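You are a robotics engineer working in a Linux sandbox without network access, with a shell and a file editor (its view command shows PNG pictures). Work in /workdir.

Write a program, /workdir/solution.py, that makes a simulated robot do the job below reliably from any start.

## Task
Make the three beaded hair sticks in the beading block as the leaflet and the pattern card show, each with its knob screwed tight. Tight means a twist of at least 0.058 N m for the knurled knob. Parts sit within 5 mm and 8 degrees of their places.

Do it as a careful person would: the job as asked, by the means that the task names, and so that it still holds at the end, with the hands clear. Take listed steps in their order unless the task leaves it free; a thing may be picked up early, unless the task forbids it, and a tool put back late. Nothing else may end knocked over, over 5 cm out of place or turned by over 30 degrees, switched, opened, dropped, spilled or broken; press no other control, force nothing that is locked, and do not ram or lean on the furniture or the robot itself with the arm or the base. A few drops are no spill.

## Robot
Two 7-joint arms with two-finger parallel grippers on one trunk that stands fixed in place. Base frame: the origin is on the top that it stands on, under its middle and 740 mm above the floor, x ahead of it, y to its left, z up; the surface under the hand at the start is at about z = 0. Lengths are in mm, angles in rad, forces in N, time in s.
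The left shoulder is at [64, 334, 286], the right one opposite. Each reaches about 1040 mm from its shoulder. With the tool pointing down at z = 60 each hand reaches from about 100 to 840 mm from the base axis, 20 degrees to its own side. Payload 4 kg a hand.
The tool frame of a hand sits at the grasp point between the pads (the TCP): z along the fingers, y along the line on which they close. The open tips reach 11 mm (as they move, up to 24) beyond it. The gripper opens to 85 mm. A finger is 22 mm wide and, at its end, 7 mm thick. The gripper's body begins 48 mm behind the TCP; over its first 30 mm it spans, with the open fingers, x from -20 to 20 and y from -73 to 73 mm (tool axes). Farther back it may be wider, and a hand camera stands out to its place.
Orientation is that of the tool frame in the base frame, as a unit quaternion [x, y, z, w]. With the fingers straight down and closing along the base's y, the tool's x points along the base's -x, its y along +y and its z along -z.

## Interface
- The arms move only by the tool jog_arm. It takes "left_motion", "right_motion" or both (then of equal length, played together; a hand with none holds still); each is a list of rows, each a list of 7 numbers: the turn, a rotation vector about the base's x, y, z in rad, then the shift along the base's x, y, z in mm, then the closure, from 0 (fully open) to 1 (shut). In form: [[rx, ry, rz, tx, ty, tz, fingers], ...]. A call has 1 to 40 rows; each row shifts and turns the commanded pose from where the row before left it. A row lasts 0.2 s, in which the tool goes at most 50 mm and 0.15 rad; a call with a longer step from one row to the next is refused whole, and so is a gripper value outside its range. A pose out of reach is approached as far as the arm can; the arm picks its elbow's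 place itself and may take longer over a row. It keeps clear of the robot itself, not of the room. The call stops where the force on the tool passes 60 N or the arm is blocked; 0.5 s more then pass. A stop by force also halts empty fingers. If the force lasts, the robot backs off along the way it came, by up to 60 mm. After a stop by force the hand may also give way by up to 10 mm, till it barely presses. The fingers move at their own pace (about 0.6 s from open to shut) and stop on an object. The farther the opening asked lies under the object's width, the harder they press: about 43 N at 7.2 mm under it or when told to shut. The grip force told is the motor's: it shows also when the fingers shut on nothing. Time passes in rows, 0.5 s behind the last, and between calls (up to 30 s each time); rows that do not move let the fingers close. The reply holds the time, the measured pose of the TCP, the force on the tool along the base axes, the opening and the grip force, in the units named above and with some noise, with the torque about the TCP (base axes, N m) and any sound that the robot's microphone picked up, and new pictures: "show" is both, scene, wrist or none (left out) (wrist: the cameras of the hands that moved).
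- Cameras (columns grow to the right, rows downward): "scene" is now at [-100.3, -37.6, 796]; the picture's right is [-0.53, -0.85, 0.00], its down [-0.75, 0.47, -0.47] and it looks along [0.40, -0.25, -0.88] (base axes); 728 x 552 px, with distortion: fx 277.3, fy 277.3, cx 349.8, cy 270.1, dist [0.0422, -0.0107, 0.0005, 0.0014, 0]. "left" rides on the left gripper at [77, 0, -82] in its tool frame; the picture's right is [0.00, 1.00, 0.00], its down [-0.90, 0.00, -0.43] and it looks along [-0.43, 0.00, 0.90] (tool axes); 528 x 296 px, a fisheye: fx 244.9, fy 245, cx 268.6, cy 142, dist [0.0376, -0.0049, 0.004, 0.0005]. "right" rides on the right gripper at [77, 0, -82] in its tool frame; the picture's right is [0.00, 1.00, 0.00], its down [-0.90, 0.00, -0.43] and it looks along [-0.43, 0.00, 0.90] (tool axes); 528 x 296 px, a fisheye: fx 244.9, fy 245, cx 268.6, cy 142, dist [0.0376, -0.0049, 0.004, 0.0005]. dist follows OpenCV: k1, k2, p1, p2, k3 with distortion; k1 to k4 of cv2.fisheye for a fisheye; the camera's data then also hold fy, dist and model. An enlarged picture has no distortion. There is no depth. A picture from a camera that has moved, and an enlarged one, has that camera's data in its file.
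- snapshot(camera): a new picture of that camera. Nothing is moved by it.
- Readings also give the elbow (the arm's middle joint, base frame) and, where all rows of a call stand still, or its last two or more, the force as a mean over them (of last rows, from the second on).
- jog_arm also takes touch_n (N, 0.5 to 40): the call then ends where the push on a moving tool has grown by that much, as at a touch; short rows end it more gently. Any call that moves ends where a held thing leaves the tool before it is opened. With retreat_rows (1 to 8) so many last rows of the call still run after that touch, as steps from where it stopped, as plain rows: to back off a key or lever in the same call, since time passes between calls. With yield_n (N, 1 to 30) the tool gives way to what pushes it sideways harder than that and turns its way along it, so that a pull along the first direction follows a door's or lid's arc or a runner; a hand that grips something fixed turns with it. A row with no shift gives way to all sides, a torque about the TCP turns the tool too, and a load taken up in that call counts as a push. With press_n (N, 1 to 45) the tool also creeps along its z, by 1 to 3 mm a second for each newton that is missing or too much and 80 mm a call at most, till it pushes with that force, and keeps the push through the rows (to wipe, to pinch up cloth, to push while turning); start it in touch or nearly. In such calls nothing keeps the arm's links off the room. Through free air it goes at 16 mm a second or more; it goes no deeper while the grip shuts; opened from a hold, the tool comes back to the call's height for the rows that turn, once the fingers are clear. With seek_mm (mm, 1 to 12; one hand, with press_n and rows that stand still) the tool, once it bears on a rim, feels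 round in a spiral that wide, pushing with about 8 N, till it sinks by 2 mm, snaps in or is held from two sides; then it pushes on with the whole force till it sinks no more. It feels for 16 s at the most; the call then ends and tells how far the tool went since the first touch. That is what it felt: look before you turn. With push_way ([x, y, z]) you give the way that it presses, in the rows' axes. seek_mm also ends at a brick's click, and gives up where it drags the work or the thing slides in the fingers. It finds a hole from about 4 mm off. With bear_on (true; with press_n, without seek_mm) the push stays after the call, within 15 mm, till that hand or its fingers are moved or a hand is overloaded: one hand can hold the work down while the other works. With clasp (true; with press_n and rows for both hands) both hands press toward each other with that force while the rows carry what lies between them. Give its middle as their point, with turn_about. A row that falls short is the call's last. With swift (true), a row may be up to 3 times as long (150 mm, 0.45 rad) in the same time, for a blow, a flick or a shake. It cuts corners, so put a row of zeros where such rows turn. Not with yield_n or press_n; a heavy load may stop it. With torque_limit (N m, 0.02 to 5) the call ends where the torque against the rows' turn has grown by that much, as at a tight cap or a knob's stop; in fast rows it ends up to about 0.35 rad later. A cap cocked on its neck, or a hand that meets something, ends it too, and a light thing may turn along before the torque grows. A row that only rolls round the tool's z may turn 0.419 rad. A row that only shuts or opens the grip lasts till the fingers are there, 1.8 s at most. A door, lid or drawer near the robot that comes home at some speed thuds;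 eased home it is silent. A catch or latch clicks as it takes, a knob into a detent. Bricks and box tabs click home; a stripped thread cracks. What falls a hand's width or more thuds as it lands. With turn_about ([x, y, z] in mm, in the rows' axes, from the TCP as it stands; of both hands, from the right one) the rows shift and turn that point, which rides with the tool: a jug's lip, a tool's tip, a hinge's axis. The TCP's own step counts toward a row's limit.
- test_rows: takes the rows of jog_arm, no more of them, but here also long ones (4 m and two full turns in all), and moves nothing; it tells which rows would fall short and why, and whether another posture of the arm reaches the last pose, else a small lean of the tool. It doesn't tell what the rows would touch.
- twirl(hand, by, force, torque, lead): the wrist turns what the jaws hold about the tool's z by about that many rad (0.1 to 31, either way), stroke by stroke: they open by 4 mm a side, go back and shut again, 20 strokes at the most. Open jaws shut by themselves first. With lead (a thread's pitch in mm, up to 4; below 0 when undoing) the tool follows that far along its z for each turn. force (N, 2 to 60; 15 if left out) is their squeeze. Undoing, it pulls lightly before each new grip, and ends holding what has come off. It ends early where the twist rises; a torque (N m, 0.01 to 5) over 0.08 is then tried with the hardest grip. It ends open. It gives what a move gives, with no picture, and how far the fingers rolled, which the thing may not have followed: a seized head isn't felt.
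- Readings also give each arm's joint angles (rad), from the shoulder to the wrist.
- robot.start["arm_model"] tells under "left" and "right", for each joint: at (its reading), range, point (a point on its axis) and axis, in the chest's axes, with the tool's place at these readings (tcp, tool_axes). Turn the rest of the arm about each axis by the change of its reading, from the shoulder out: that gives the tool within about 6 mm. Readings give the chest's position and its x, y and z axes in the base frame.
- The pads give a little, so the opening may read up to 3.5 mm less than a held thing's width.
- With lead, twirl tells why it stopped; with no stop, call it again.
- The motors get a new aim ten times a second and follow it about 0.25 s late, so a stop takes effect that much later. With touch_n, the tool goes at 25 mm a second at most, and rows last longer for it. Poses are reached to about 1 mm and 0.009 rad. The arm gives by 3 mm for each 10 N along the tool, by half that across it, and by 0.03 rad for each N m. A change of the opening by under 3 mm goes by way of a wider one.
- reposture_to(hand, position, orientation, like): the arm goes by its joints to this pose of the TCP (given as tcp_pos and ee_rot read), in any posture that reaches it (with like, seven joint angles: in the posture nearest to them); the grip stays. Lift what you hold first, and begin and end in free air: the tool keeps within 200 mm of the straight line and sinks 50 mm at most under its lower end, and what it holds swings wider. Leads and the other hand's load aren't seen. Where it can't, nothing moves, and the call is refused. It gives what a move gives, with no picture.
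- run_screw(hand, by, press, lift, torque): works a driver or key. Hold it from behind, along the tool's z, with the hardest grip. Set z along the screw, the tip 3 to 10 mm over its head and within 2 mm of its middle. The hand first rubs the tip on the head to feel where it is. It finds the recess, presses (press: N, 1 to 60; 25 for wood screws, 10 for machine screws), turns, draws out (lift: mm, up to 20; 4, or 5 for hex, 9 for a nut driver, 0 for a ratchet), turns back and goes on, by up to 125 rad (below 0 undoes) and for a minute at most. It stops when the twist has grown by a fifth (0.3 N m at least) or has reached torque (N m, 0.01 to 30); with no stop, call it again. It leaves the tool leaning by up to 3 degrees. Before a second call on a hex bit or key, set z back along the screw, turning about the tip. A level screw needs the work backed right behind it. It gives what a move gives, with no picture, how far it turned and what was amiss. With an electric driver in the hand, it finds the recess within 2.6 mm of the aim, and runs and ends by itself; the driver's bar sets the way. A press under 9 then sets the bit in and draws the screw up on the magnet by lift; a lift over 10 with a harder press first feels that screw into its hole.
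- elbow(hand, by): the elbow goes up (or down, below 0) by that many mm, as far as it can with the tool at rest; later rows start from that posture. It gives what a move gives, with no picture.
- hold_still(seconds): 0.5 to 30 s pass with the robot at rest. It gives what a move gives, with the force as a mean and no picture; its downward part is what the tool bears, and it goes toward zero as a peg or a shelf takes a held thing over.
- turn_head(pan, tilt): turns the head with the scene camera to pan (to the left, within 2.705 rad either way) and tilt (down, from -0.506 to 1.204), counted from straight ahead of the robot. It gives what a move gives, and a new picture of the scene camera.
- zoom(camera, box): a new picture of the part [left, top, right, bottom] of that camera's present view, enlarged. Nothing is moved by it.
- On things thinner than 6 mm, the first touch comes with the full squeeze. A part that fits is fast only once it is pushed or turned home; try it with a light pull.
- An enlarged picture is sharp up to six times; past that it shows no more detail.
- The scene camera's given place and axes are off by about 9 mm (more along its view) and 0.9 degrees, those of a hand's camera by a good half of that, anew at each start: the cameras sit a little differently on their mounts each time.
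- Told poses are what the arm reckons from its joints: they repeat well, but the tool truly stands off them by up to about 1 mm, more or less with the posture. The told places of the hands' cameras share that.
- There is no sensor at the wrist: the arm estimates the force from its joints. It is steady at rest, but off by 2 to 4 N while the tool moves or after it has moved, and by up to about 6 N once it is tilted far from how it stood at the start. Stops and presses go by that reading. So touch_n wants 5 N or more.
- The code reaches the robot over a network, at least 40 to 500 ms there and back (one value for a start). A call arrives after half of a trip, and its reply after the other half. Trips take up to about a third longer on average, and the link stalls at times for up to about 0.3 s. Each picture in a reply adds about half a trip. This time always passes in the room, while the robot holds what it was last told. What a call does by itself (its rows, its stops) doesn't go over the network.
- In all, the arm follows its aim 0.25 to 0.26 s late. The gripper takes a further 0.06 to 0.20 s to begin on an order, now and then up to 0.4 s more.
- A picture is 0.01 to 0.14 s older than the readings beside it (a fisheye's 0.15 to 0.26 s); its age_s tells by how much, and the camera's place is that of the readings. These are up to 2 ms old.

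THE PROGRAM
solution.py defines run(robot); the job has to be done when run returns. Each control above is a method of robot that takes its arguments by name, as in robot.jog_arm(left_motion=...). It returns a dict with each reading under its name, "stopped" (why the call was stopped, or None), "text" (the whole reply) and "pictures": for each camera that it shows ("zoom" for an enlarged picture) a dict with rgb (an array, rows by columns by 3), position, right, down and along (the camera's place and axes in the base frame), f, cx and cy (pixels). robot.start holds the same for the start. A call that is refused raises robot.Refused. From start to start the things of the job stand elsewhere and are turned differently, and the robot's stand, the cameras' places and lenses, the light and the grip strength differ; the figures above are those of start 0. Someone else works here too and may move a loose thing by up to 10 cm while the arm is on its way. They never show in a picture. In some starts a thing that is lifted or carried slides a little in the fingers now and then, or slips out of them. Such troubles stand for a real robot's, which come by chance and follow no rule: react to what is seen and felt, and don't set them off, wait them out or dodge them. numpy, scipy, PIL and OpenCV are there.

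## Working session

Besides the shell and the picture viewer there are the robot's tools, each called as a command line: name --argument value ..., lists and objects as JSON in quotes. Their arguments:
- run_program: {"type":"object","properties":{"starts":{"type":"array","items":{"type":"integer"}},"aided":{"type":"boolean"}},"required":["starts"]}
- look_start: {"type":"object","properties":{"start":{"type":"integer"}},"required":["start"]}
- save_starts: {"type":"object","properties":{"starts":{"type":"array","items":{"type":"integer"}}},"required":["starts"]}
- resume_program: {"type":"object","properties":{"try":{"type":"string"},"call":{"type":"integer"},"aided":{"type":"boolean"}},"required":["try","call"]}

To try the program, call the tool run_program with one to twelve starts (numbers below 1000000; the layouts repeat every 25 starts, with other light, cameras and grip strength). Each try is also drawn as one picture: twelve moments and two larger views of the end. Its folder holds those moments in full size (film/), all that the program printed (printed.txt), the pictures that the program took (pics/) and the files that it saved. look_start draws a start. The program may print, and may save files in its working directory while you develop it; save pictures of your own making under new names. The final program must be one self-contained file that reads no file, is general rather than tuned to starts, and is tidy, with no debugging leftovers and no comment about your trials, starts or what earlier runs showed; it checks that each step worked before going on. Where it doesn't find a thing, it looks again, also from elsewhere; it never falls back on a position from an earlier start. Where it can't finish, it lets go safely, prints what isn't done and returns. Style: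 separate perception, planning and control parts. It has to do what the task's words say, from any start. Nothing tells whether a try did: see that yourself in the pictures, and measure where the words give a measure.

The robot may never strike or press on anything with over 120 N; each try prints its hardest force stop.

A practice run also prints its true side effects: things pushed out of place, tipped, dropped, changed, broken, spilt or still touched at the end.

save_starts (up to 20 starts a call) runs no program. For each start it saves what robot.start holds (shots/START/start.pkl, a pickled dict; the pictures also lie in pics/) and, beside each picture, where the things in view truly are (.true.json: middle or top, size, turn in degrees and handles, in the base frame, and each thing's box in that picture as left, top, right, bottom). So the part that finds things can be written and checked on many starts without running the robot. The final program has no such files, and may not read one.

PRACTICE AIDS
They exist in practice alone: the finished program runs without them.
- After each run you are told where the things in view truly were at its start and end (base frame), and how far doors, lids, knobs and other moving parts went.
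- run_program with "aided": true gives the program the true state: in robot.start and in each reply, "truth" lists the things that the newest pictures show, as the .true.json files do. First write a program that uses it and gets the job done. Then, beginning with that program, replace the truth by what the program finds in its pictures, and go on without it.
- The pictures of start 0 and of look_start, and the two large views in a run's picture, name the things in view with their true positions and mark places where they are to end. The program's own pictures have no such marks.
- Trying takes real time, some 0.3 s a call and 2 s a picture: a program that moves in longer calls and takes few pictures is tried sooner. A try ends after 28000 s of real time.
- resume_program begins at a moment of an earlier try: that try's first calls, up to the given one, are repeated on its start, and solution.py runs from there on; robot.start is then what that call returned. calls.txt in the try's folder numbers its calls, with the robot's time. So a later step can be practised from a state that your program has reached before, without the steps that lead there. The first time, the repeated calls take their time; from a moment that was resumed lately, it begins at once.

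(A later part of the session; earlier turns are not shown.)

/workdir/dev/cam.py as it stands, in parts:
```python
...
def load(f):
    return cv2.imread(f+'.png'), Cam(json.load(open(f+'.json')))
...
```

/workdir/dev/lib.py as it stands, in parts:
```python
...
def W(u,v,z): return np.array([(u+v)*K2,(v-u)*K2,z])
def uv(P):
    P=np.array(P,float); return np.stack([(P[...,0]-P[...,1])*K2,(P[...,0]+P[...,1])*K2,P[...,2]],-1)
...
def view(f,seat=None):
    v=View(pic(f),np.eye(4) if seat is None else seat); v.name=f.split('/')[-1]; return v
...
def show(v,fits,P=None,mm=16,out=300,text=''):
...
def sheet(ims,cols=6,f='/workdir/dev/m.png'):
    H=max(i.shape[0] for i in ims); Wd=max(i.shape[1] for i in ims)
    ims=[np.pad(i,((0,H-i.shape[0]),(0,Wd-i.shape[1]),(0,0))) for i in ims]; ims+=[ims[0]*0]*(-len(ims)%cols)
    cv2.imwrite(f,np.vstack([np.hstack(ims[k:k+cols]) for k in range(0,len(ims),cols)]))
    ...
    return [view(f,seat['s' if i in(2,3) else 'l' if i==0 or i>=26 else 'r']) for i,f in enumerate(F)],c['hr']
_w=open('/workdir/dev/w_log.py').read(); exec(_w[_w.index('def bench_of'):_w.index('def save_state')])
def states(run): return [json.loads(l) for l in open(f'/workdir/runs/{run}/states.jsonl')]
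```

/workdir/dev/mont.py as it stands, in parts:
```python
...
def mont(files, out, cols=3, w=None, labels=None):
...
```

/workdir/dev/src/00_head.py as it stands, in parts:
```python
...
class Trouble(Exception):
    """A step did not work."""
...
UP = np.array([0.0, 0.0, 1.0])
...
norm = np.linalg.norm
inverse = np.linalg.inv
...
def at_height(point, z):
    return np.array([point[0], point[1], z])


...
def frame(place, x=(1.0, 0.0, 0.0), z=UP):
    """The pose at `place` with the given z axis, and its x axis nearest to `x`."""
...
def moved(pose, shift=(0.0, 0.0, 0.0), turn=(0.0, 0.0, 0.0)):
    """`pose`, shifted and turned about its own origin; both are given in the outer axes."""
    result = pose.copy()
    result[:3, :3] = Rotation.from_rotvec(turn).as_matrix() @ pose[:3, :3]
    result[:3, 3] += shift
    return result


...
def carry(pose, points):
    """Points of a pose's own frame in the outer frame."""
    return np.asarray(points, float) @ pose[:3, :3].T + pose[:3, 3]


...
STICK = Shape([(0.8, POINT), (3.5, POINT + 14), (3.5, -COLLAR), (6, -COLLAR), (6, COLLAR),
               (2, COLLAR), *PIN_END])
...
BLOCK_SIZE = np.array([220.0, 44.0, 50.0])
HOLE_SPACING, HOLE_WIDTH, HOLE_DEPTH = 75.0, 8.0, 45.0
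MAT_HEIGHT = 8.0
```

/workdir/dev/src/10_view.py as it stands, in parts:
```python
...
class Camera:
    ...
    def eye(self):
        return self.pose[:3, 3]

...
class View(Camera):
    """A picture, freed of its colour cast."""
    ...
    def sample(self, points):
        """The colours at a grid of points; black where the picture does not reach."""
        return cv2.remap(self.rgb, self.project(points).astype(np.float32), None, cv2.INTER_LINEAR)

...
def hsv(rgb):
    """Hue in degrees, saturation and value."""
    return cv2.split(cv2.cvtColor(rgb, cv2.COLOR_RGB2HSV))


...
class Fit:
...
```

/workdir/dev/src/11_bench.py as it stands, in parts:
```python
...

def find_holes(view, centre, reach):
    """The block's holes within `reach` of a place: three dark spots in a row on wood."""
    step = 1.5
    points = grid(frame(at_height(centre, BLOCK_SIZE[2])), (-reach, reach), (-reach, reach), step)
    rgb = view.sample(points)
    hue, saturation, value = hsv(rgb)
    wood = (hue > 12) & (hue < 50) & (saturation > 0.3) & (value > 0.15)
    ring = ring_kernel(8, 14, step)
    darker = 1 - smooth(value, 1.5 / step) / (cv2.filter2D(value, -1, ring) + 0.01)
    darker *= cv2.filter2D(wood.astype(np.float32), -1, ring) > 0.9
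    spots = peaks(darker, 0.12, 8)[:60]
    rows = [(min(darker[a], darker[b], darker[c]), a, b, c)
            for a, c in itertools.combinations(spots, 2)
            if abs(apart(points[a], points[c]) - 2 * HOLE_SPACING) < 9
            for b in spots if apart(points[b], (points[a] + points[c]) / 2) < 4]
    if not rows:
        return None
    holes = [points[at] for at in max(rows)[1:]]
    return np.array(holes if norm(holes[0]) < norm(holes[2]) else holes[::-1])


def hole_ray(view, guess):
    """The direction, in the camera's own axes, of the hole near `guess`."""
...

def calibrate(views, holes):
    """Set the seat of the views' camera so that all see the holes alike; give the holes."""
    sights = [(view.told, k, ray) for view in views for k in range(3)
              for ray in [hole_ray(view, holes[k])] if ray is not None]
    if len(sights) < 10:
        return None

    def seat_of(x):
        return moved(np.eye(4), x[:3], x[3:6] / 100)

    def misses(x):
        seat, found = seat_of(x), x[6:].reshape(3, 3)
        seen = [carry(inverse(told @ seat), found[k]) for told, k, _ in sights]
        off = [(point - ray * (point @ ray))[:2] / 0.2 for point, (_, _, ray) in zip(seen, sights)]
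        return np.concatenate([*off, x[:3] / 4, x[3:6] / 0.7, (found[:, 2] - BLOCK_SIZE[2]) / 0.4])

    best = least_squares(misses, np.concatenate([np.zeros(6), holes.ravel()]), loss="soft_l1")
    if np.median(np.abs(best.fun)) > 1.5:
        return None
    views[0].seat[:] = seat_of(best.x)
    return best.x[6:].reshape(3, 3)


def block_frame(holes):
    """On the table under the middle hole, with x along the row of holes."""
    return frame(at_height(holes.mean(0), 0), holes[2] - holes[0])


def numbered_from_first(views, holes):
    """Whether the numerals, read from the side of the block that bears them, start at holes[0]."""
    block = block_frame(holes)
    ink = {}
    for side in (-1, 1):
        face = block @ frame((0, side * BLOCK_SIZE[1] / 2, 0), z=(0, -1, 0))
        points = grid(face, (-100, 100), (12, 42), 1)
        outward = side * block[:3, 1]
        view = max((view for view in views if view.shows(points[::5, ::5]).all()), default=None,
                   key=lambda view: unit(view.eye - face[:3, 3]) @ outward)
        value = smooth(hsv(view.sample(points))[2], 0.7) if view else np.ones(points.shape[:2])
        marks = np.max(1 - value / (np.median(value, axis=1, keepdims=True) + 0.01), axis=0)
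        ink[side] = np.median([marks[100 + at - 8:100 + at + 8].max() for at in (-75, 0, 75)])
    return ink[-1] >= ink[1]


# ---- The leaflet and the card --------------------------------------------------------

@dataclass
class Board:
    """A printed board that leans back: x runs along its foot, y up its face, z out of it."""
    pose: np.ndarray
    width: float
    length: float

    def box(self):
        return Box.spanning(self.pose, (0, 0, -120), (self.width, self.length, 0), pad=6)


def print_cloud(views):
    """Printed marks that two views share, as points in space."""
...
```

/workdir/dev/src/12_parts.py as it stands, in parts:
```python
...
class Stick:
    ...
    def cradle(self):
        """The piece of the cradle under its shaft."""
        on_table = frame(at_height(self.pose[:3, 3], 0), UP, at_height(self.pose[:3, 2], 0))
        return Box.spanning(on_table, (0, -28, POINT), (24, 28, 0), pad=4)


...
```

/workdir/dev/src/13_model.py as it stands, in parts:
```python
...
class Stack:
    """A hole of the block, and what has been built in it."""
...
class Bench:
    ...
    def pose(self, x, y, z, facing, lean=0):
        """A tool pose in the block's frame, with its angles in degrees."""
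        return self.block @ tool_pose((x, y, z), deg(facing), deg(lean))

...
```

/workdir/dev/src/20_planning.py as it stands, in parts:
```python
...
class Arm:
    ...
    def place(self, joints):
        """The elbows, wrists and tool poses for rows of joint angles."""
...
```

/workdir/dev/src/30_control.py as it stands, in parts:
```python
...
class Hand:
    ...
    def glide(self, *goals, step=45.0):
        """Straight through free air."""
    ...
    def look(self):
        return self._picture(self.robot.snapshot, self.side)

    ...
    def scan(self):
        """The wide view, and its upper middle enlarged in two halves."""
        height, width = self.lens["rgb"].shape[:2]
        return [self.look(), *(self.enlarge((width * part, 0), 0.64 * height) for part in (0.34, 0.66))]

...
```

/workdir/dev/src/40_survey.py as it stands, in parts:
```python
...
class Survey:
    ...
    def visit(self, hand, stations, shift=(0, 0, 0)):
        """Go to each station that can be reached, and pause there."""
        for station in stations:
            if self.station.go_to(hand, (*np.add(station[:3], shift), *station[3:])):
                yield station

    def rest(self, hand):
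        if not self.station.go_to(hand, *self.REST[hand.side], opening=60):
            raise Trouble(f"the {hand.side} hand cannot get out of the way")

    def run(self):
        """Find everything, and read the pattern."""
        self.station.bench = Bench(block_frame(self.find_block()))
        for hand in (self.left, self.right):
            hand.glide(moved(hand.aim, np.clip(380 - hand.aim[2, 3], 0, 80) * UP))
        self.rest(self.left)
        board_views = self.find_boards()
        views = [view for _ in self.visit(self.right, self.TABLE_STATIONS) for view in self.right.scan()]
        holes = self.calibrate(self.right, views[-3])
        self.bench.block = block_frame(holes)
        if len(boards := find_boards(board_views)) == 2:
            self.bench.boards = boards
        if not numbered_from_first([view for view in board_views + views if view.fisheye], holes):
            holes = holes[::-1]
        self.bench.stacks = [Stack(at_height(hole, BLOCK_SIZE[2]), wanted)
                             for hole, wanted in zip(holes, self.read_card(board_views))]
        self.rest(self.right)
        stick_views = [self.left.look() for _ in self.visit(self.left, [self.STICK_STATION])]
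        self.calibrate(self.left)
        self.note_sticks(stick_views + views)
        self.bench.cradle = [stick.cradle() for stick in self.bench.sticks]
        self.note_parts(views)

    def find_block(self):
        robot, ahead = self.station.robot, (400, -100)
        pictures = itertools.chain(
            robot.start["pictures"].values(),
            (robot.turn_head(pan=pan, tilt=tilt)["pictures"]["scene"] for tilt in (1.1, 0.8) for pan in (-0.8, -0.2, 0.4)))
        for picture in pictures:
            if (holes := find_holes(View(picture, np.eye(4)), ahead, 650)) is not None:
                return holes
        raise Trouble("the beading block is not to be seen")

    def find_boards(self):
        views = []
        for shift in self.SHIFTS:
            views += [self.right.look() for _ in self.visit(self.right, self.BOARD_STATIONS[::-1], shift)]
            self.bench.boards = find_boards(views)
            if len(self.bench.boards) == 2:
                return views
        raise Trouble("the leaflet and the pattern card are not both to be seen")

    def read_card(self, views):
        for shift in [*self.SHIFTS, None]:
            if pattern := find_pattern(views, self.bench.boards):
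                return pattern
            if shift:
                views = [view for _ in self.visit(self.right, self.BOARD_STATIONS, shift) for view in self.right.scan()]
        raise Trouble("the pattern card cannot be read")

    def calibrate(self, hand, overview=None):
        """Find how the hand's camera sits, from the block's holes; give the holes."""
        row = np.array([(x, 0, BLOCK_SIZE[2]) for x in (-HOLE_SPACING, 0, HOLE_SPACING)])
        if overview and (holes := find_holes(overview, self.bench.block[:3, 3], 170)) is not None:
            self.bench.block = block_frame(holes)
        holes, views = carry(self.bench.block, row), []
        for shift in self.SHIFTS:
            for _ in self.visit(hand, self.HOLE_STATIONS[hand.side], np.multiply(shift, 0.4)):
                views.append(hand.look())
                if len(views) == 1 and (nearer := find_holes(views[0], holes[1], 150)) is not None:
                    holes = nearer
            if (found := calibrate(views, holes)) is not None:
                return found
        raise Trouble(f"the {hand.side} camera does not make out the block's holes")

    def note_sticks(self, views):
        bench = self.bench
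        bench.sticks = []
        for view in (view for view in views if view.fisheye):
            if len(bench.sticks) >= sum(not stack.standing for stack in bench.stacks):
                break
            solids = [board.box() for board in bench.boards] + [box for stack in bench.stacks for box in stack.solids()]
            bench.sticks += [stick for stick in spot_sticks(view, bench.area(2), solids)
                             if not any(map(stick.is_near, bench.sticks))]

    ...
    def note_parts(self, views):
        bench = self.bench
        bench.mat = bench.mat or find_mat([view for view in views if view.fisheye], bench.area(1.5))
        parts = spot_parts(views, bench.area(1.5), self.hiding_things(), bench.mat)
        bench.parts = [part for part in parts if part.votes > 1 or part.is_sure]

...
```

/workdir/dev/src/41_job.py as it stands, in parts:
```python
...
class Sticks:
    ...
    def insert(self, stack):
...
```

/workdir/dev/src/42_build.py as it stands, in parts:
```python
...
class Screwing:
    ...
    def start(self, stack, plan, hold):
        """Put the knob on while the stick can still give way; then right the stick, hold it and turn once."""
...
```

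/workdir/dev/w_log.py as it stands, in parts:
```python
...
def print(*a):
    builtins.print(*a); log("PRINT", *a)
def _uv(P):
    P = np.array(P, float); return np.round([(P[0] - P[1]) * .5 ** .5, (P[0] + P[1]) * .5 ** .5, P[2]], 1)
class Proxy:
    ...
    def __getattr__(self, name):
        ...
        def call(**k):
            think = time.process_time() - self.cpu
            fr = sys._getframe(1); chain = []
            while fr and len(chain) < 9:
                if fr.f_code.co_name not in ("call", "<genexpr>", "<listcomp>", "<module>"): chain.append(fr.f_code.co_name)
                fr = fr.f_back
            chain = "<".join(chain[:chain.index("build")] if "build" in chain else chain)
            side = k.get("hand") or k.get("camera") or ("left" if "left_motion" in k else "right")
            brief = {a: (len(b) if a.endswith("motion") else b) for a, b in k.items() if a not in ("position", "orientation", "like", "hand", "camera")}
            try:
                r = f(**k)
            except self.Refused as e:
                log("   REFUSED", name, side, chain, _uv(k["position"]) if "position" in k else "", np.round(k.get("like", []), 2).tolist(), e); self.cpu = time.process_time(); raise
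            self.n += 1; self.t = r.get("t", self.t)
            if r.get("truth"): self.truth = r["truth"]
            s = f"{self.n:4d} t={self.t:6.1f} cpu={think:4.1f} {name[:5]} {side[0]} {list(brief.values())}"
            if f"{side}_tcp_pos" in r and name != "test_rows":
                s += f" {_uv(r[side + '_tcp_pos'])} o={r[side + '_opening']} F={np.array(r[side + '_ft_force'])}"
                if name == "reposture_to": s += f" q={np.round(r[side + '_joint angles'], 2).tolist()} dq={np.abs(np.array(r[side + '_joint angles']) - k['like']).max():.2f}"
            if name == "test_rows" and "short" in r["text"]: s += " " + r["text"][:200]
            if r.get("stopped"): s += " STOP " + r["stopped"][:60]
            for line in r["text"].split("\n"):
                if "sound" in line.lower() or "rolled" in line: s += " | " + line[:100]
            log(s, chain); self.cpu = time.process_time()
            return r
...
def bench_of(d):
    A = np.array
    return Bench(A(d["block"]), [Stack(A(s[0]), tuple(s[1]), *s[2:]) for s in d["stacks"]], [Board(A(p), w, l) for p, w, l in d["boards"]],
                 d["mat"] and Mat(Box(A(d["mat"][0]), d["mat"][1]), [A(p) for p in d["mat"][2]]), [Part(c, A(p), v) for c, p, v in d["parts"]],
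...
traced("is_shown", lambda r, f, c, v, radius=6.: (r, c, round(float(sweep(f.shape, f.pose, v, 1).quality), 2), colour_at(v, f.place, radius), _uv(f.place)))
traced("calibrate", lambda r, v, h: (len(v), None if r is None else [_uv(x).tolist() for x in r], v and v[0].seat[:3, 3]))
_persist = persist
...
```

```bash
cd /workdir; grep -n "calibrate (" runs/021_start*/log.txt; grep -v "zoom\|snaps" runs/021_start2/log.txt | cut -c1-170 | sed -n 12,50p; ls runs/021_start2/pics/*.png | xargs -n1 basename | tr '\n' ' '; cat dev/mont.py
```

```text
runs/021_start0/log.txt:41:      * calibrate (5, [[355.5, -40.4, 50.0], [430.7, -40.3, 49.9], [505.9, -40.1, 50.1]], array([-1.8, -3. ,  3.4]))
runs/021_start0/log.txt:56:      * calibrate (4, [[355.9, -40.0, 50.0], [431.2, -40.1, 50.1], [506.3, -40.3, 50.2]], array([ 1. ,  1.1, -4.6]))
runs/021_start1/log.txt:41:      * calibrate (5, [[355.2, -40.3, 50.1], [429.9, -40.0, 50.0], [504.5, -39.7, 49.9]], array([ 0.8,  5.6, -2.6]))
runs/021_start1/log.txt:56:      * calibrate (4, [[354.2, -40.5, 50.0], [429.9, -40.7, 50.0], [505.4, -40.9, 50.0]], array([-1.9,  3.9, 10.6]))
runs/021_start2/log.txt:42:      * calibrate (5, [[355.7, -42.2, 49.8], [429.4, -41.2, 50.3], [503.4, -40.6, 49.9]], array([-2.5, -5.7, 13. ]))
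runs/021_start2/log.txt:58:      * calibrate (4, [[355.2, -40.9, 50.1], [430.4, -39.4, 50.0], [505.2, -38.0, 50.0]], array([-3. ,  2.5, -2. ]))
runs/021_start3/log.txt:41:      * calibrate (5, [[354.9, -39.5, 50.1], [429.5, -39.5, 50.0], [504.0, -39.7, 50.0]], array([-1.2, -4. , -6.5]))
runs/021_start3/log.txt:56:      * calibrate (4, [[354.0, -40.7, 50.0], [429.5, -40.8, 49.9], [505.0, -40.9, 50.0]], array([-1.6,  0.7, 10.4]))
  20 t=  40.0 cpu= 0.0 repos r [] [801.6 -24.  329.9] o=85.1 F=[ 0.5 -2.8  0.5] q=[-0.48, 0.6, -0.01, 0.95, 0.0, 1.59, 1.26] dq=0.01 swing<_enter<reach<go_to<visit<run<pe
  24 t=  44.3 cpu= 0.0 repos r [] [451.9 -24.3 329.9] o=85.1 F=[ 1.4 -2.4  0.8] q=[-0.04, -0.16, -0.01, 1.93, 0.0, 1.37, 0.82] dq=0.01 swing<_enter<reach<go_to<visit<run<
  28 t=  44.3 cpu= 0.0 test_ r [1] can_go<_enter<reach<go_to<visit<calibrate<run<persist<persist
  29 t=  46.6 cpu= 0.0 jog_a r [3] [444.3 -47.2 200.1] o=85.1 F=[ 0.  -0.6  1.2] jog<glide<_enter<reach<go_to<visit<calibrate<run<persist
  31 t=  46.6 cpu= 0.0 test_ r [1] can_go<_enter<reach<go_to<visit<calibrate<run<persist<persist
  32 t=  48.3 cpu= 0.0 jog_a r [2] [433.7 -47.6 130.3] o=85.1 F=[ 0.4 -1.9  0.9] jog<glide<_enter<reach<go_to<visit<calibrate<run<persist
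  34 t=  54.1 cpu= 0.0 repos r [] [454.4 -47.1 150.3] o=85.1 F=[ 0.  -1.   0.1] q=[-0.05, 0.08, 0.08, 2.39, -0.01, 0.67, -0.64] dq=0.08 swing<_enter<reach<go_to<visit<cal
  36 t=  58.5 cpu= 0.0 repos r [] [444.4 -56.4 130.5] o=85.1 F=[-0.5 -2.5  0.6] q=[0.79, 0.14, 1.03, 2.48, -0.23, 0.6, -1.74] dq=0.06 swing<_enter<reach<go_to<visit<calib
  38 t=  58.5 cpu= 0.0 test_ r [1] can_go<_enter<reach<go_to<visit<calibrate<run<persist<persist
  39 t=  60.4 cpu= 0.0 jog_a r [2] [454.3 -77.3 200.2] o=85.1 F=[ 0.6 -0.7 -0.7] jog<glide<_enter<reach<go_to<visit<calibrate<run<persist
      * calibrate (5, [[355.7, -42.2, 49.8], [429.4, -41.2, 50.3], [503.4, -40.6, 49.9]], array([-2.5, -5.7, 13. ]))
  41 t=  67.0 cpu= 0.9 repos r [] [ 551.  -189.9  240. ] o=85.1 F=[ 1.1 -1.2  1.4] q=[-0.59, 0.2, 0.83, 2.09, -0.57, 1.32, -0.65] dq=0.03 swing<_enter<reach<go_to<rest<ru
  42 t=  68.0 cpu= 0.0 jog_a r [1] [ 550.9 -189.9  240. ] o=60.2 F=[ 1.1 -1.3  1.6] jog<open_to<_enter<reach<go_to<rest<run<persist<persist
  43 t=  70.9 cpu= 0.0 repos l [] [299.5 -33.2 329.4] o=60.5 F=[-0.4  1.9  0.5] q=[1.33, 0.69, -0.04, 0.79, 0.03, 1.66, -0.58] dq=0.04 swing<_enter<reach<go_to<visit<run<
  44 t=  72.1 cpu= 0.0 jog_a l [1] [299.5 -33.1 329.7] o=85.1 F=[ 0.   2.2 -0.2] jog<open_to<_enter<reach<go_to<visit<run<persist<persist
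  46 t=  72.1 cpu= 0.0 test_ l [1] can_go<_enter<reach<go_to<visit<calibrate<run<persist<persist
  47 t=  74.9 cpu= 0.0 jog_a l [7] [369.5 -32.5 190.2] o=85.1 F=[-0.1  1.4  0.6] jog<glide<_enter<reach<go_to<visit<calibrate<run<persist
  49 t=  79.5 cpu= 0.0 repos l [] [369.5 -31.5 169.8] o=85.1 F=[ 0.3  0.1 -0.5] q=[1.39, 0.7, 0.02, 1.36, 0.25, 0.81, -0.75] dq=0.02 swing<_enter<reach<go_to<visit<calibr
  51 t=  84.7 cpu= 0.0 repos l [] [389.3 -42.1 130.3] o=85.1 F=[-0.1  0.6  1. ] q=[1.33, 0.78, -0.29, 1.71, 1.61, 0.67, -2.07] dq=0.01 swing<_enter<reach<go_to<visit<cali
  53 t=  87.1 cpu= 0.1 repos l [] [483.6  23.8 399.3] o=85.1 F=[-3.2 -1.3  0.1] q=[1.2, 0.57, -0.39, 1.35, 1.39, 0.95, -1.94] dq=0.01 swing<_enter<reach<go_to<visit<calib
  54 t=  90.9 cpu= 0.0 repos l [] [399.5 -31.8 150.1] o=85.1 F=[-0.4  0.1  0.1] q=[1.28, 1.01, -0.21, 0.76, 0.36, 1.4, -1.64] dq=0.02 swing<_enter<reach<go_to<visit<calib
      * calibrate (4, [[355.2, -40.9, 50.1], [430.4, -39.4, 50.0], [505.2, -38.0, 50.0]], array([-3. ,  2.5, -2. ]))
      * is_shown (True, 'brass', 0.41, 'brass', array([ 186.7, -132.2,    4.8]))
      * measure_stick (array([ 180.4, -129.9,   14. ]), (array([ 186.7, -132.2,    4.8]), [0.709, -0.703, -0.058]))
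      * is_shown (True, 'brass', 0.44, 'brass', array([183.9, -32.3,   4.5]))
      * measure_stick (array([183.4, -31.9,  14. ]), (array([183.9, -32.3,   4.5]), [0.719, -0.695, -0.035]))
      * is_shown (True, 'brass', 0.37, 'brass', array([185.4, -82.2,   5.1]))
      * measure_stick (array([179.9, -79.9,  14. ]), (array([185.4, -82.2,   5.1]), [0.715, -0.698, -0.028]))
      * is_shown (True, 'brass', 0.35, 'brass', array([107. , -90. ,   7.3]))
      * measure_stick (array([112. , -88.6,  14. ]), (array([107. , -90. ,   7.3]), [-0.647, -0.759, 0.078]))
      * is_shown (True, 'brass', 0.48, 'brass', array([  39.1, -339.5,    6.8]))
      * measure_stick (array([  52.4, -319.2,   14. ]), (array([  39.1, -339.5,    6.8]), [0.968, -0.095, -0.232]))
PRINT 28 5 2 15 90.9 ('teal', 'white', 'pink', 'yellow')
000_left.png 000_right.png 000_scene.png 008_right.png 011_right.png 014_right.png 017_right.png 018_zoom.png 019_zoom.png 021_right.png 022_zoom.png 023_zoom.png 027_right.png 028_zoom.png 029_zoom.png 031_right.png 032_zoom.png 033_zoom.png 037_right.png 040_right.png 043_right.png 045_right.png 049_right.png 056_left.png 059_left.png 062_left.png 065_left.png 069_left.png import sys, cv2, numpy as np
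def mont(files, out, cols=3, w=None, labels=None):
    ims=[cv2.imread(f) if isinstance(f,str) else f for f in files]
    W=w or max(i.shape[1] for i in ims)
    ims=[cv2.resize(i,(W,int(round(i.shape[0]*W/i.shape[1]))),interpolation=cv2.INTER_AREA if W<i.shape[1] else cv2.INTER_CUBIC) for i in ims]
    for k,(i,f) in enumerate(zip(ims,files)):
        cv2.putText(i,labels[k] if labels else (f.split('/')[-1][:-4] if isinstance(f,str) else str(k)),(3,14),0,0.45,(0,0,255),1)
    rows=[]
    for k in range(0,len(ims),cols):
        r=ims[k:k+cols]; H=max(i.shape[0] for i in r)
        r=[np.pad(i,((0,H-i.shape[0]),(0,0),(0,0))) for i in r]
        r+= [np.zeros((H,W,3),np.uint8)]*(cols-len(r))
        rows.append(np.hstack(r))
    cv2.imwrite(out,np.vstack(rows))
if __name__=='__main__':
    mont(sys.argv[3:],'/workdir/dev/m.png',int(sys.argv[1]),int(sys.argv[2]))
```

```bash
cd /workdir; python - <<'EOF'
import glob,sys
sys.path.insert(0,'dev')
from mont import mont
F=[f for f in sorted(glob.glob('runs/021_start2/pics/*.png')) if 'zoom' not in f and 'scene' not in f][2:]
mont(F,'dev/m.png',3,528)
EOF
```

```text
(no output)
```

View /workdir/dev/m.png

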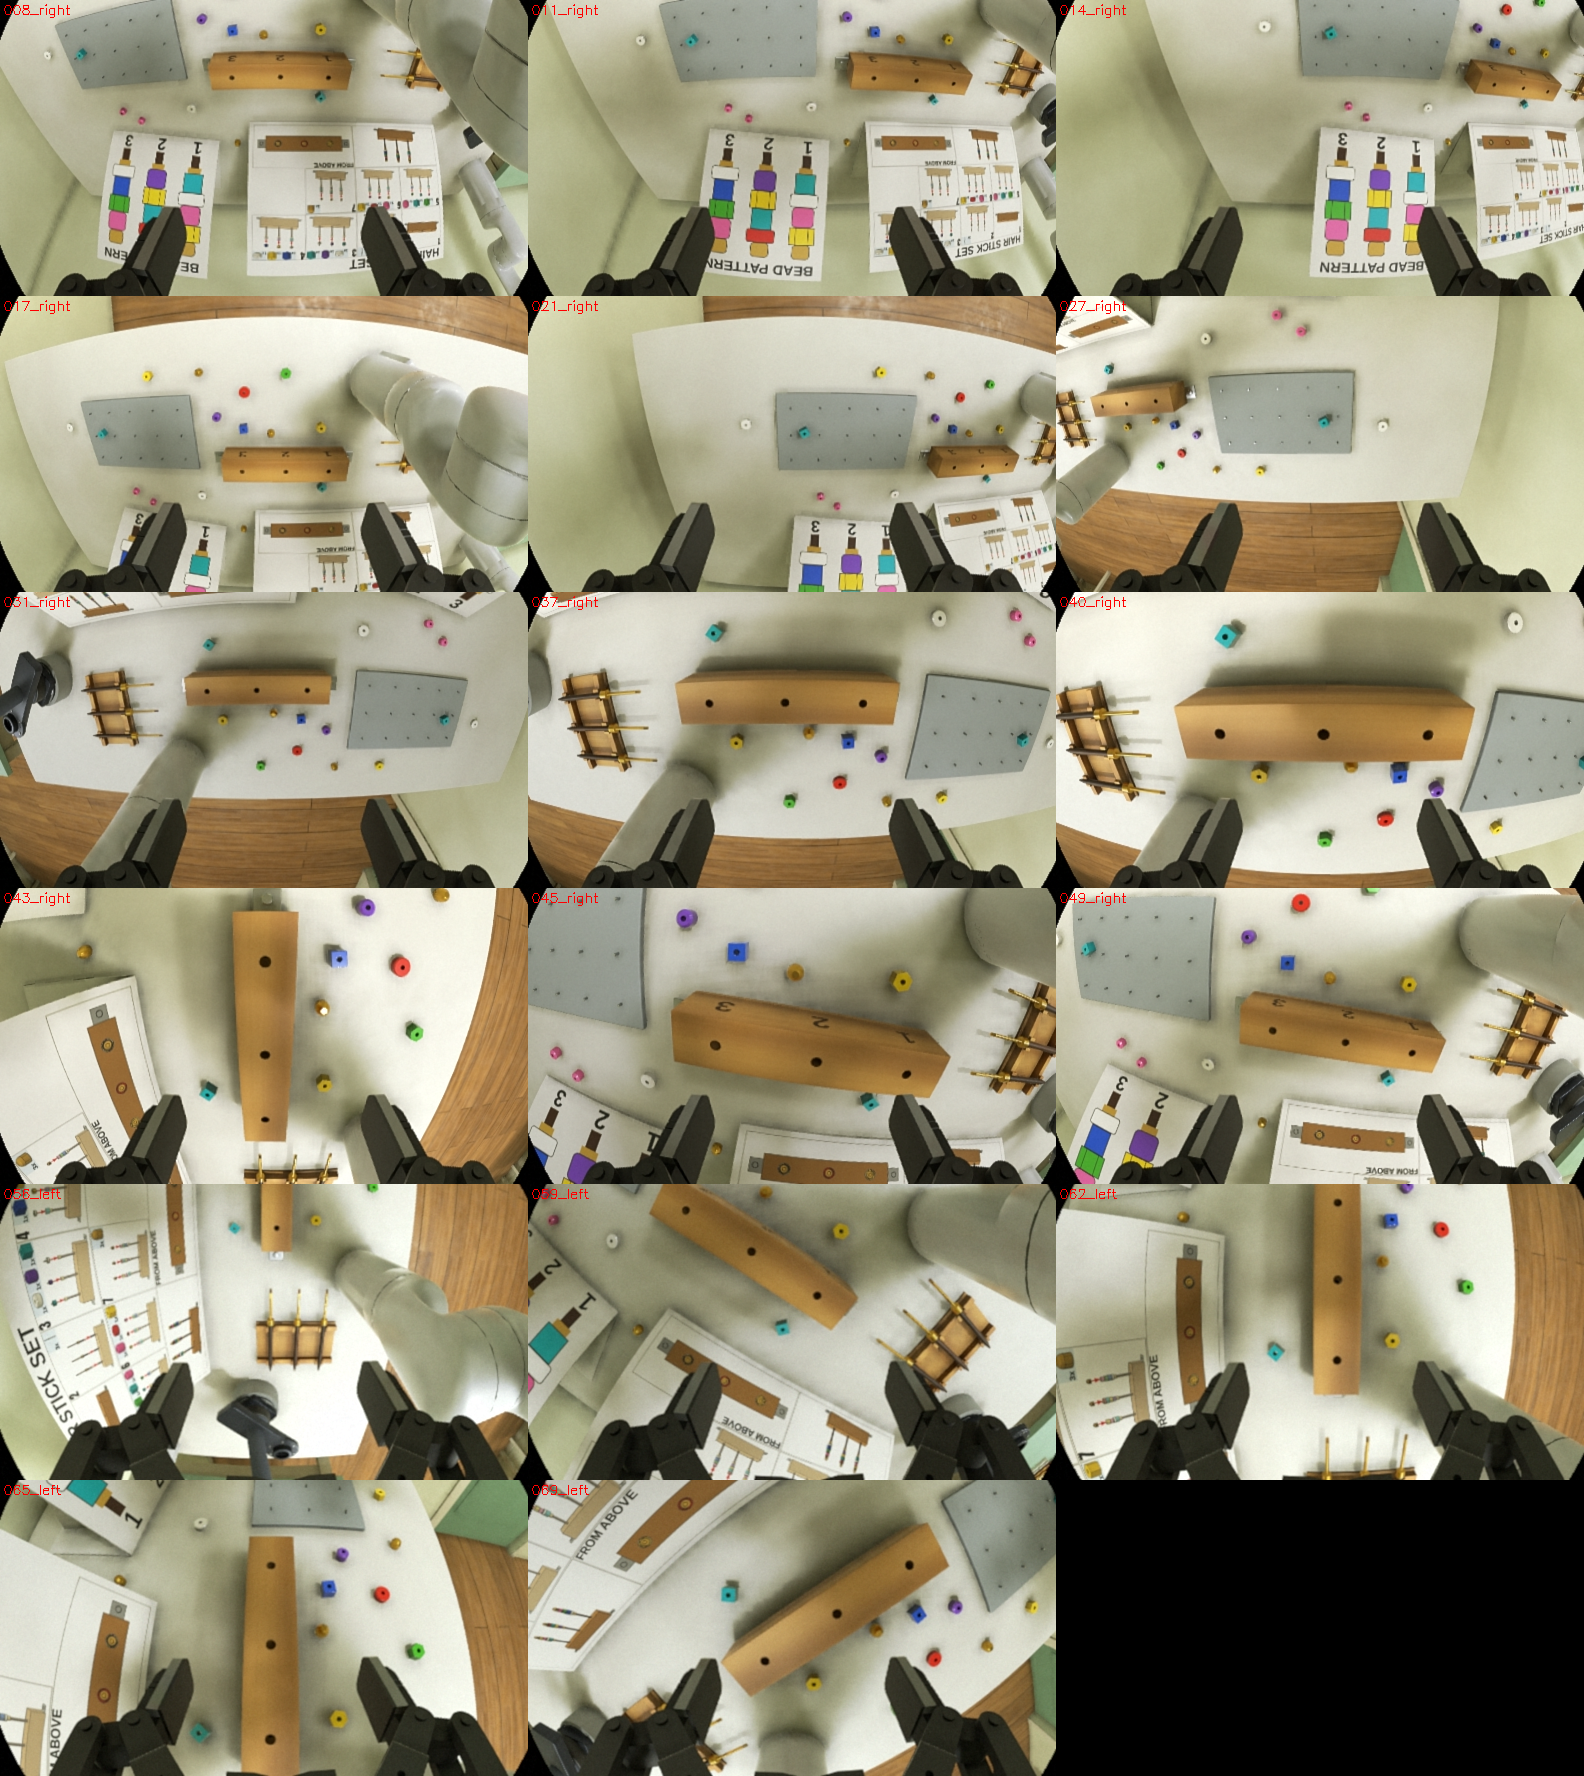

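```bash
cd /workdir; cat >> dev/lib.py <<'EOF'
def survey_views(run):
    d=states(run)[0]; seats={'left':np.array(d['seats'][0]),'right':np.array(d['seats'][1])}; out=[]; side='right'
    for f in sorted(glob.glob(f'/workdir/runs/{run}/pics/*.png'))[3:]:
        k=f[:-4].split('_')[-1]; side=side if k=='zoom' else k
        out.append(view(f,seats[side])); out[-1].side=side
    R=[v for v in out if v.side=='right']; L=[v for v in out if v.side=='left']
    return dict(board=R[:3],table=R[3:15],calr=R[15:20],stick=L[:1],call=L[1:5],state=d,seats=seats)
EOF
cat > dev/t_c.py <<'EOF'
exec(open('/workdir/dev/lib.py').read())
H=np.array([W(u,-40,50) for u in (355,430,505)])
for run in sys.argv[1:]:
    S=survey_views(run)
    for key in ('calr','call'):
        V=S[key]; h=calibrate(V,H); print(run,key,uv(h)[:,:2].round(1).tolist(),V[0].seat[:3,3])
        for v in V:
            row=[]
            for k in range(3):
                r=hole_ray(v,H[k])
                if r is None: row.append('   none     '); continue
                r=v.pose[:3,:3]@r; p=v.eye+r*(50-v.eye[2])/r[2]; row.append(str(uv(p-h[k])[:2].round(1)))
            print('    ',v.name,*row)
EOF
python dev/t_c.py 021_start{2,3}; python - <<'EOF'
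import json
print(json.load(open('/workdir/runs/021_start2/pics/040_right.json')))
print([t for t in json.load(open('/workdir/shots/2/pics/000_scene.true.json'))['things'] if 'bead' not in t['name'].split()[-1]])
EOF
```

```text
021_start2 calr [[354.5, -41.0], [429.1, -40.8], [503.7, -40.6]] [-1.84 -7.47 10.84]
     037_right.png [ 0.  -0.1] [-0.1 -0.1] [-0.2 -0. ]
     040_right.png [0.5 0.2] [0.3 0.1] [0.2 0. ]
     043_right.png [-0.4  0. ] [-0.3  0.1] [-0.2  0.1]
     045_right.png [-0.1  0.2] [0.1 0.1] [ 0. -0.]
     049_right.png [-0.2 -0.1] [-0.  -0.3] [ 0.2 -0.2]
021_start2 call [[355.2, -40.9], [430.4, -39.4], [505.2, -38.0]] [-3.    2.61 -1.98]
     059_left.png [-0.1  0. ] [-0.1 -0. ] [ 0.1 -0. ]
     062_left.png [ 0.1 -0.1] [0.1 0.1]    none     
     065_left.png [0.  0.1] [-0. -0.] [-0.  0.]
     069_left.png [-0.1 -0. ] [ 0. -0.] [-0.1 -0. ]
021_start3 calr [[354.9, -39.5], [429.5, -39.6], [504.0, -39.7]] [-1.21 -4.01 -6.49]
     037_right.png [-0.2 -0.1] [-0.1  0. ] [ 0. -0.]
     041_right.png [ 0.4 -0.1] [0.3 0. ] [0.  0.1]
     044_right.png [-0.1  0.1] [-0.   0.1] [-0.1  0.1]
     046_right.png [0.1 0. ] [ 0.  -0.1] [ 0. -0.]
     049_right.png [-0.1  0. ] [-0.1 -0.1] [-0.  -0.1]
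021_start3 call [[354.0, -40.7], [429.5, -40.8], [505.0, -40.9]] [-1.67  0.68 10.41]
     059_left.png [ 0.1 -0.1] [ 0.1 -0. ] [-0.2 -0. ]
     062_left.png [-0.1  0.1] [-0.3  0.1]    none     
     065_left.png    none      [-0.  -0.1] [ 0. -0.]
     068_left.png [0. 0.] [0.1 0.1] [0.1 0. ]
{'position': [326.6, -285.2, 212.4], 'right': [0.7147, -0.6994, 0.0008], 'down': [-0.6312, -0.6444, 0.4317], 'along': [-0.3014, -0.309, -0.902], 'f': 244.9, 'cx': 268.6, 'cy': 142.0, 'fy': 245.0, 'dist': [0.0376, -0.0049, 0.004, 0.0005], 'model': 'fisheye', 'age_s': 0.239}
[{'name': 'hair stick', 'centre': [29.0, -210.0, 20.0], 'size': [12.0, 12.0, 168.0], 'yaw': 45.0, 'tilt': 90, 'foot_top_z': [12.0, 27.0], 'box': [343, 344, 351, 415]}, {'name': 'hair stick', 'centre': [63.0, -176.0, 20.0], 'size': [12.0, 12.0, 168.0], 'yaw': 45.0, 'tilt': 90, 'foot_top_z': [12.0, 27.0], 'box': [323, 345, 330, 417]}, {'name': 'hair stick', 'centre': [97.0, -142.0, 20.0], 'size': [12.0, 12.0, 168.0], 'yaw': 45.0, 'tilt': 90, 'foot_top_z': [12.0, 27.0], 'box': [304, 347, 309, 420]}, {'name': 'knurled knob', 'centre': [472.0, -261.0, 8.0], 'size': [14.0, 14.0, 15.0], 'yaw': 131.0, 'tilt': 0, 'foot_top_z': [0.0, 15.0]}]
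```

```bash
cd /workdir; python - <<'EOF'
p='dev/src/11_bench.py'; s=open(p).read()
a=s.index('def calibrate(views, holes):'); b=s.index('def numbered_from_first')
s=s[:a]+'''def block_frame(holes):
    """On the table under the middle hole, with x along the row of holes."""
    return frame(at_height(holes.mean(0), 0), holes[2] - holes[0])


def calibrate(views, block, doubt):
    """Set the seat of the views' camera so that all see the holes alike, and give the block's frame.

    `block` is that frame as far as it is known, which is to about `doubt` mm.
    """
    def seat_of(x):
        return moved(np.eye(4), x[:3], x[3:6] / 100)

    def block_of(x):
        return moved(block, x[6:9], x[9] / HOLE_SPACING * UP)

    def misses(x, sights):
        seat, holes = seat_of(x), carry(block_of(x), HOLES)
        seen = [(carry(inverse(told @ seat), holes[k]), ray) for told, k, ray in sights]
        off = [(point - ray * (point @ ray))[:2] / (0.1 + norm(point) / 1000) for point, ray in seen]
        return np.concatenate([*off, x / (4, 4, 6, 0.7, 0.7, 0.7, doubt, doubt, 0.4, doubt)])

    x = np.zeros(10)
    for _ in range(3):
        sights = [(view.told, k, ray) for view in views for k, hole in enumerate(carry(block_of(x), HOLES))
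                  if (ray := hole_ray(view, hole)) is not None]
        if len(sights) < 5:
            return None
        best = least_squares(misses, x, loss="soft_l1", args=(sights,))
        x = best.x
        views[0].seat[:] = seat_of(x)
    return block_of(x) if len(sights) >= 10 and np.median(np.abs(best.fun)) < 1.5 else None


'''+s[b:]
s=s.replace('''def numbered_from_first(views, holes):
    """Whether the numerals, read from the side of the block that bears them, start at holes[0]."""
    block = block_frame(holes)
''','''def numbered_forwards(views, block):
    """Whether the numerals, read from the side of the block that bears them, go along its x."""
''')
s=s.replace('''def find_holes(view, centre, reach):
    """The block's holes within `reach` of a place: three dark spots in a row on wood."""''','''def find_block(view, centre, reach):
    """The block's frame, from three dark spots in a row on wood within `reach` of a place.

    The frame lies on the table under the middle hole, with x along the row and away from the robot.
    """''')
s=s.replace('''    holes = [points[at] for at in max(rows)[1:]]
    return np.array(holes if norm(holes[0]) < norm(holes[2]) else holes[::-1])
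''','''    near, middle, far = sorted((points[at] for at in max(rows)[1:]), key=lambda hole: hole @ points[max(rows)[2]])
    return frame(at_height((near + middle + far) / 3, 0), far - near)
''')
a=s.index('def block_frame(holes):'); b=s.index('def calibrate(views, block')
s=s[:a]+s[b:]
s=s.replace('''    near, middle, far = sorted((points[at] for at in max(rows)[1:]), key=lambda hole: hole @ points[max(rows)[2]])
    return frame(at_height((near + middle + far) / 3, 0), far - near)
''','''    holes = np.array([points[at] for at in max(rows)[1:]])
    near, far = sorted(holes[::2], key=norm)
    return frame(at_height(holes.mean(0), 0), far - near)
''')
open(p,'w').write(s)
p='dev/src/00_head.py'; s=open(p).read()
s=s.replace("MAT_HEIGHT = 8.0","HOLES = np.array([(k * HOLE_SPACING, 0, BLOCK_SIZE[2]) for k in (-1, 0, 1)])\nMAT_HEIGHT = 8.0")
open(p,'w').write(s)
p='dev/src/40_survey.py'; s=open(p).read()
a=s.index('    def run(self):'); b=s.index('    def find_boards(self):')
s=s[:a]+'''    def run(self):
        """Find everything, and read the pattern."""
        self.station.bench = bench = Bench(self.find_block())
        for hand in (self.left, self.right):
            hand.glide(moved(hand.aim, np.clip(380 - hand.aim[2, 3], 0, 80) * UP))
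        self.rest(self.left)
        board_views = self.find_boards()
        views = [view for _ in self.visit(self.right, self.TABLE_STATIONS) for view in self.right.scan()]
        wide_views = [view for view in board_views + views if view.fisheye]
        bench.block = self.calibrate(self.right, wide_views, doubt=20)
        if len(boards := find_boards(board_views)) == 2:
            bench.boards = boards
        holes = carry(bench.block, HOLES if numbered_forwards(wide_views, bench.block) else HOLES[::-1])
        bench.stacks = [Stack(at_height(hole, BLOCK_SIZE[2]), wanted)
                        for hole, wanted in zip(holes, self.read_card(board_views))]
        self.rest(self.right)
        stick_views = [self.left.look() for _ in self.visit(self.left, [self.STICK_STATION])]
        self.calibrate(self.left, stick_views, doubt=0.7)
        self.note_sticks(stick_views + views)
        bench.cradle = [stick.cradle() for stick in bench.sticks]
        self.note_parts(views)

    def find_block(self):
        robot, ahead = self.station.robot, (400, -100)
        pictures = itertools.chain(
            robot.start["pictures"].values(),
            (robot.turn_head(pan=pan, tilt=tilt)["pictures"]["scene"] for tilt in (1.1, 0.8) for pan in (-0.8, -0.2, 0.4)))
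        for picture in pictures:
            if (block := find_block(View(picture, np.eye(4)), ahead, 650)) is not None:
                return block
        raise Trouble("the beading block is not to be seen")

'''+s[b:]
a=s.index('    def calibrate(self, hand'); b=s.index('    def note_sticks')
s=s[:a]+'''    def calibrate(self, hand, far_views, doubt):
        """Find how the hand's camera sits, from the block's holes; give the block's frame."""
        bench, views = self.bench, []
        if doubt > 1 and (block := find_block(far_views[-1], bench.block[:3, 3], 170)) is not None:
            bench.block = block
        for shift in self.SHIFTS:
            views += [hand.look() for _ in self.visit(hand, self.HOLE_STATIONS[hand.side], np.multiply(shift, 0.4))]
            if (block := calibrate(far_views + views, bench.block, doubt)) is not None:
                return block
        raise Trouble(f"the {hand.side} camera does not make out the block's holes")

'''+s[b:]
open(p,'w').write(s)
p='dev/w_log.py'; s=open(p).read()
s=s.replace('''lambda r, v, h: (len(v), None if r is None else [_uv(x).tolist() for x in r], v and v[0].seat[:3, 3]))''','''lambda r, v, h, d: (len(v), None if r is None else [_uv(x).tolist() for x in carry(r, HOLES)], v and v[0].seat[:3, 3]))''')
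s=s.replace('''if fr.f_code.co_name not in ("call", "<genexpr>", "<listcomp>", "<module>")''','''if fr.f_code.co_name not in ("call", "<genexpr>", "<listcomp>", "<module>", "jog", "_picture", "enlarge", "_enter", "swing", "can_go")''')
s=s.replace('''chain.index("build")] if "build" in chain''','''chain.index("persist")] if "persist" in chain''')
open(p,'w').write(s)
EOF
cat > dev/t_c.py <<'EOF'
exec(open('/workdir/dev/lib.py').read())
for run in sys.argv[1:]:
    S=survey_views(run)
    for k in S['seats']: S['seats'][k][:]=np.eye(4)
    wide=[v for v in S['board']+S['table'] if v.fisheye]
    b=find_block(wide[-1],W(430,-40,0),170); b0=b
    b=calibrate(wide+S['calr'],b,20); print(run,uv(b0[:3,3]),uv(carry(b,HOLES)).round(1).tolist(),wide[0].seat[:3,3])
    b=calibrate(S['stick']+S['call'],b,.7); print('    left',uv(carry(b,HOLES)).round(1).tolist(),S['call'][0].seat[:3,3])
EOF
python dev/t_c.py 021_start{0,1,2,3}
```

```text
021_start0 [433.89 -41.06   0.  ] [[355.7, -40.4, 50.0], [430.7, -40.3, 50.0], [505.7, -40.3, 50.0]] [-1.54 -3.03  4.04]
    left [[356.1, -40.0, 50.2], [431.1, -40.1, 50.2], [506.1, -40.2, 50.2]] [ 1.03  1.4  -4.23]
021_start1 [428.23 -34.7    0.  ] [[354.8, -39.9, 50.2], [429.8, -40.0, 50.2], [504.8, -40.0, 50.2]] [ 0.88  6.2  -3.63]
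    left [[354.6, -40.3, 50.6], [429.6, -40.5, 50.6], [504.6, -40.7, 50.6]] [-1.8   4.46 11.58]
021_start2 [433.89 -46.72   0.  ] [[353.9, -40.8, 50.2], [428.9, -40.8, 50.2], [503.9, -40.7, 50.2]] [-0.75 -7.36  9.88]
    left [[355.1, -40.6, 50.2], [430.1, -39.7, 50.2], [505.1, -38.7, 50.2]] [-3.3   3.62 -1.94]
021_start3 [428.94 -43.18   0.  ] [[354.3, -39.6, 50.1], [429.3, -39.5, 50.1], [504.3, -39.4, 50.1]] [-1.34 -4.29 -7.72]
    left [[354.3, -40.5, 50.4], [429.3, -40.5, 50.4], [504.3, -40.5, 50.4]] [-1.97  0.44 11.29]
```

```bash
cd /workdir; cat > dev/t_s.py <<'EOF'
exec(open('/workdir/dev/lib.py').read())
ims=[]
for run in sys.argv[1:]:
    S=survey_views(run); b=bench_of(S['state']); v=S['stick'][0]
    for st in b.sticks:
        P=carry(st.pose,[[(0,y,z) for z in (-85,-70,-55,-40,-25,-15,0,15,25,35,45,55)] for y in (0,-7,7)])
        h,s,val=hsv(v.sample(P))
        print(run,uv(st.pose[:3,3]).round(),uv(st.pose[:3,2]).round(1)); print('   v',(val[0]*100).round().astype(int),'h',h[0,6:].round().astype(int),'s',(s[0,6:]*100).round().astype(int),'side s',(s[1:,7:].max(0)*100).round().astype(int))
    ims.append(show(v,[Fit(STICK,s.pose,1,1) for s in b.sticks[:3]],W(170,-80,20),130,500))
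sheet(ims,2)
EOF
python dev/t_s.py 021_start{0,1,2,3}
```

```text
021_start0 [117. -72.  20.] [0. 1. 0.]
   v [91 34 31 29 29 25 22 30 33 30 28 29] h [29 33 34 33 31 32] s [82 85 84 68 57 83] side s [47 48 49 49 52]
021_start0 [187. -31.   6.] [ 1. -0. -0.]
   v [34 34 34 33 34 34 84 76 80 80 91 80] h [45 44 43 46 49 47] s [59 39 36 35 29 29] side s [5 1 1 1 1]
021_start0 [187. -81.   6.] [ 1. -0. -0.]
   v [36 33 38 35 37 38 83 79 72 78 87 81] h [45 44 45 47 50 42] s [64 34 37 29 17 27] side s [5 1 1 1 2]
021_start0 [ 187. -130.    6.] [ 1. -0. -0.]
   v [32 32 31 33 30 35 68 77 69 82 88 70] h [41 46 44 50 49 45] s [59 28 30 18 27 29] side s [1 2 2 1 1]
021_start0 [188. -42.  20.] [ 0.  1. -0.]
   v [63 37 31 90 34 32 32 55 36 50 88 93] h [ 35  38  33  35  28 202] s [76 66 73 42  1  1] side s [60 49 39  1  1]
021_start1 [113. -40.  20.] [ 0.  1. -0.]
   v [19 24 22 30 24 26 26 23 24 53 75 80] h [34 31 31 40 43 37] s [93 90 96 26  5  4] side s [58 55 27  6  4]
021_start1 [ 184. -132.    6.] [ 1.  -0.  -0.1]
   v [26 31 28 24 26 29 74 72 77 79 77 59] h [44 44 47 46 48 42] s [63 40 36 37 29 45] side s [9 2 1 2 6]
021_start1 [179. -32.  -8.] [ 1.  -0.  -0.1]
   v [27 29 28 26 29 29 73 75 78 84 87 72] h [45 46 50 54 52 43] s [65 43 34 26 23 37] side s [11  4  3  3  3]
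021_start1 [184. -82.   6.] [ 1. -0. -0.]
   v [31 32 31 32 31 34 66 66 72 77 69 64] h [42 45 48 47 45 40] s [76 50 37 36 45 38] side s [12  4  2  2  2]
021_start1 [188. -42.  20.] [ 0.  1. -0.]
   v [69 32 23 85 33 39 40 53 34 39 75 83] h [34 39 34 38 48 39] s [53 71 57 39  5  2] side s [76 64 57  5  2]
021_start2 [ 187. -132.    5.] [ 1.   0.  -0.1]
   v [33 34 33 33 34 34 82 76 89 84 82 65] h [46 44 46 46 47 41] s [57 36 21 29 27 30] side s [4 1 1 1 1]
021_start2 [184. -32.   4.] [ 1.  0. -0.]
   v [34 33 32 32 33 34 80 74 77 78 86 73] h [44 43 43 43 48 45] s [60 43 40 39 34 29] side s [13  4  2  2  1]
021_start2 [185. -82.   5.] [ 1.  0. -0.]
   v [33 34 37 34 36 40 85 78 77 88 88 75] h [44 45 45 47 50 42] s [63 37 34 16 22 22] side s [9 0 1 1 1]
021_start2 [107. -90.   7.] [ 0.1 -1.   0.1]
   v [65 31 34 37 34 26 30 36 36 27 39 37] h [29 32 33 31 28 33] s [72 75 77 75 33 78] side s [46 46 49 40 45]
021_start2 [  39. -340.    7.] [ 0.8  0.6 -0.2]
   v [33 42 53 62 72 75 73 73 70 75 70 79] h [31 31 29 32 33 33] s [31 24 28 28 29 26] side s [42 42 36 36 33]
021_start3 [ 185. -132.    6.] [ 1. -0. -0.]
   v [27 27 25 23 28 24 56 70 80 68 85 64] h [43 46 46 45 48 43] s [77 41 36 37 33 47] side s [6 1 1 1 1]
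021_start3 [182. -32.  -1.] [ 1.   0.  -0.1]
   v [29 30 29 27 29 27 59 67 67 66 67 71] h [45 44 43 44 46 46] s [76 53 52 52 51 38] side s [11  7  3  3  1]
021_start3 [114. -38.  20.] [-0.  1.  0.]
   v [25 26 23 21 22 24 25 24 27 74 81 83] h [31 29 31 49 17 41] s [79 89 93  8  1  1] side s [54 54  9  1  1]
021_start3 [184. -83.   3.] [ 1.  -0.  -0.1]
   v [30 32 32 34 32 32 78 74 78 61 79 66] h [45 44 45 46 49 43] s [64 39 43 52 18 35] side s [9 0 1 1 1]
021_start3 [185. -43.  20.] [ 0.  1. -0.]
   v [54 24 24 78 23 26 26 49 25 35 80 87] h [34 38 32 37 46 64] s [79 64 73 55  1  1] side s [63 50 45  1  1]
```

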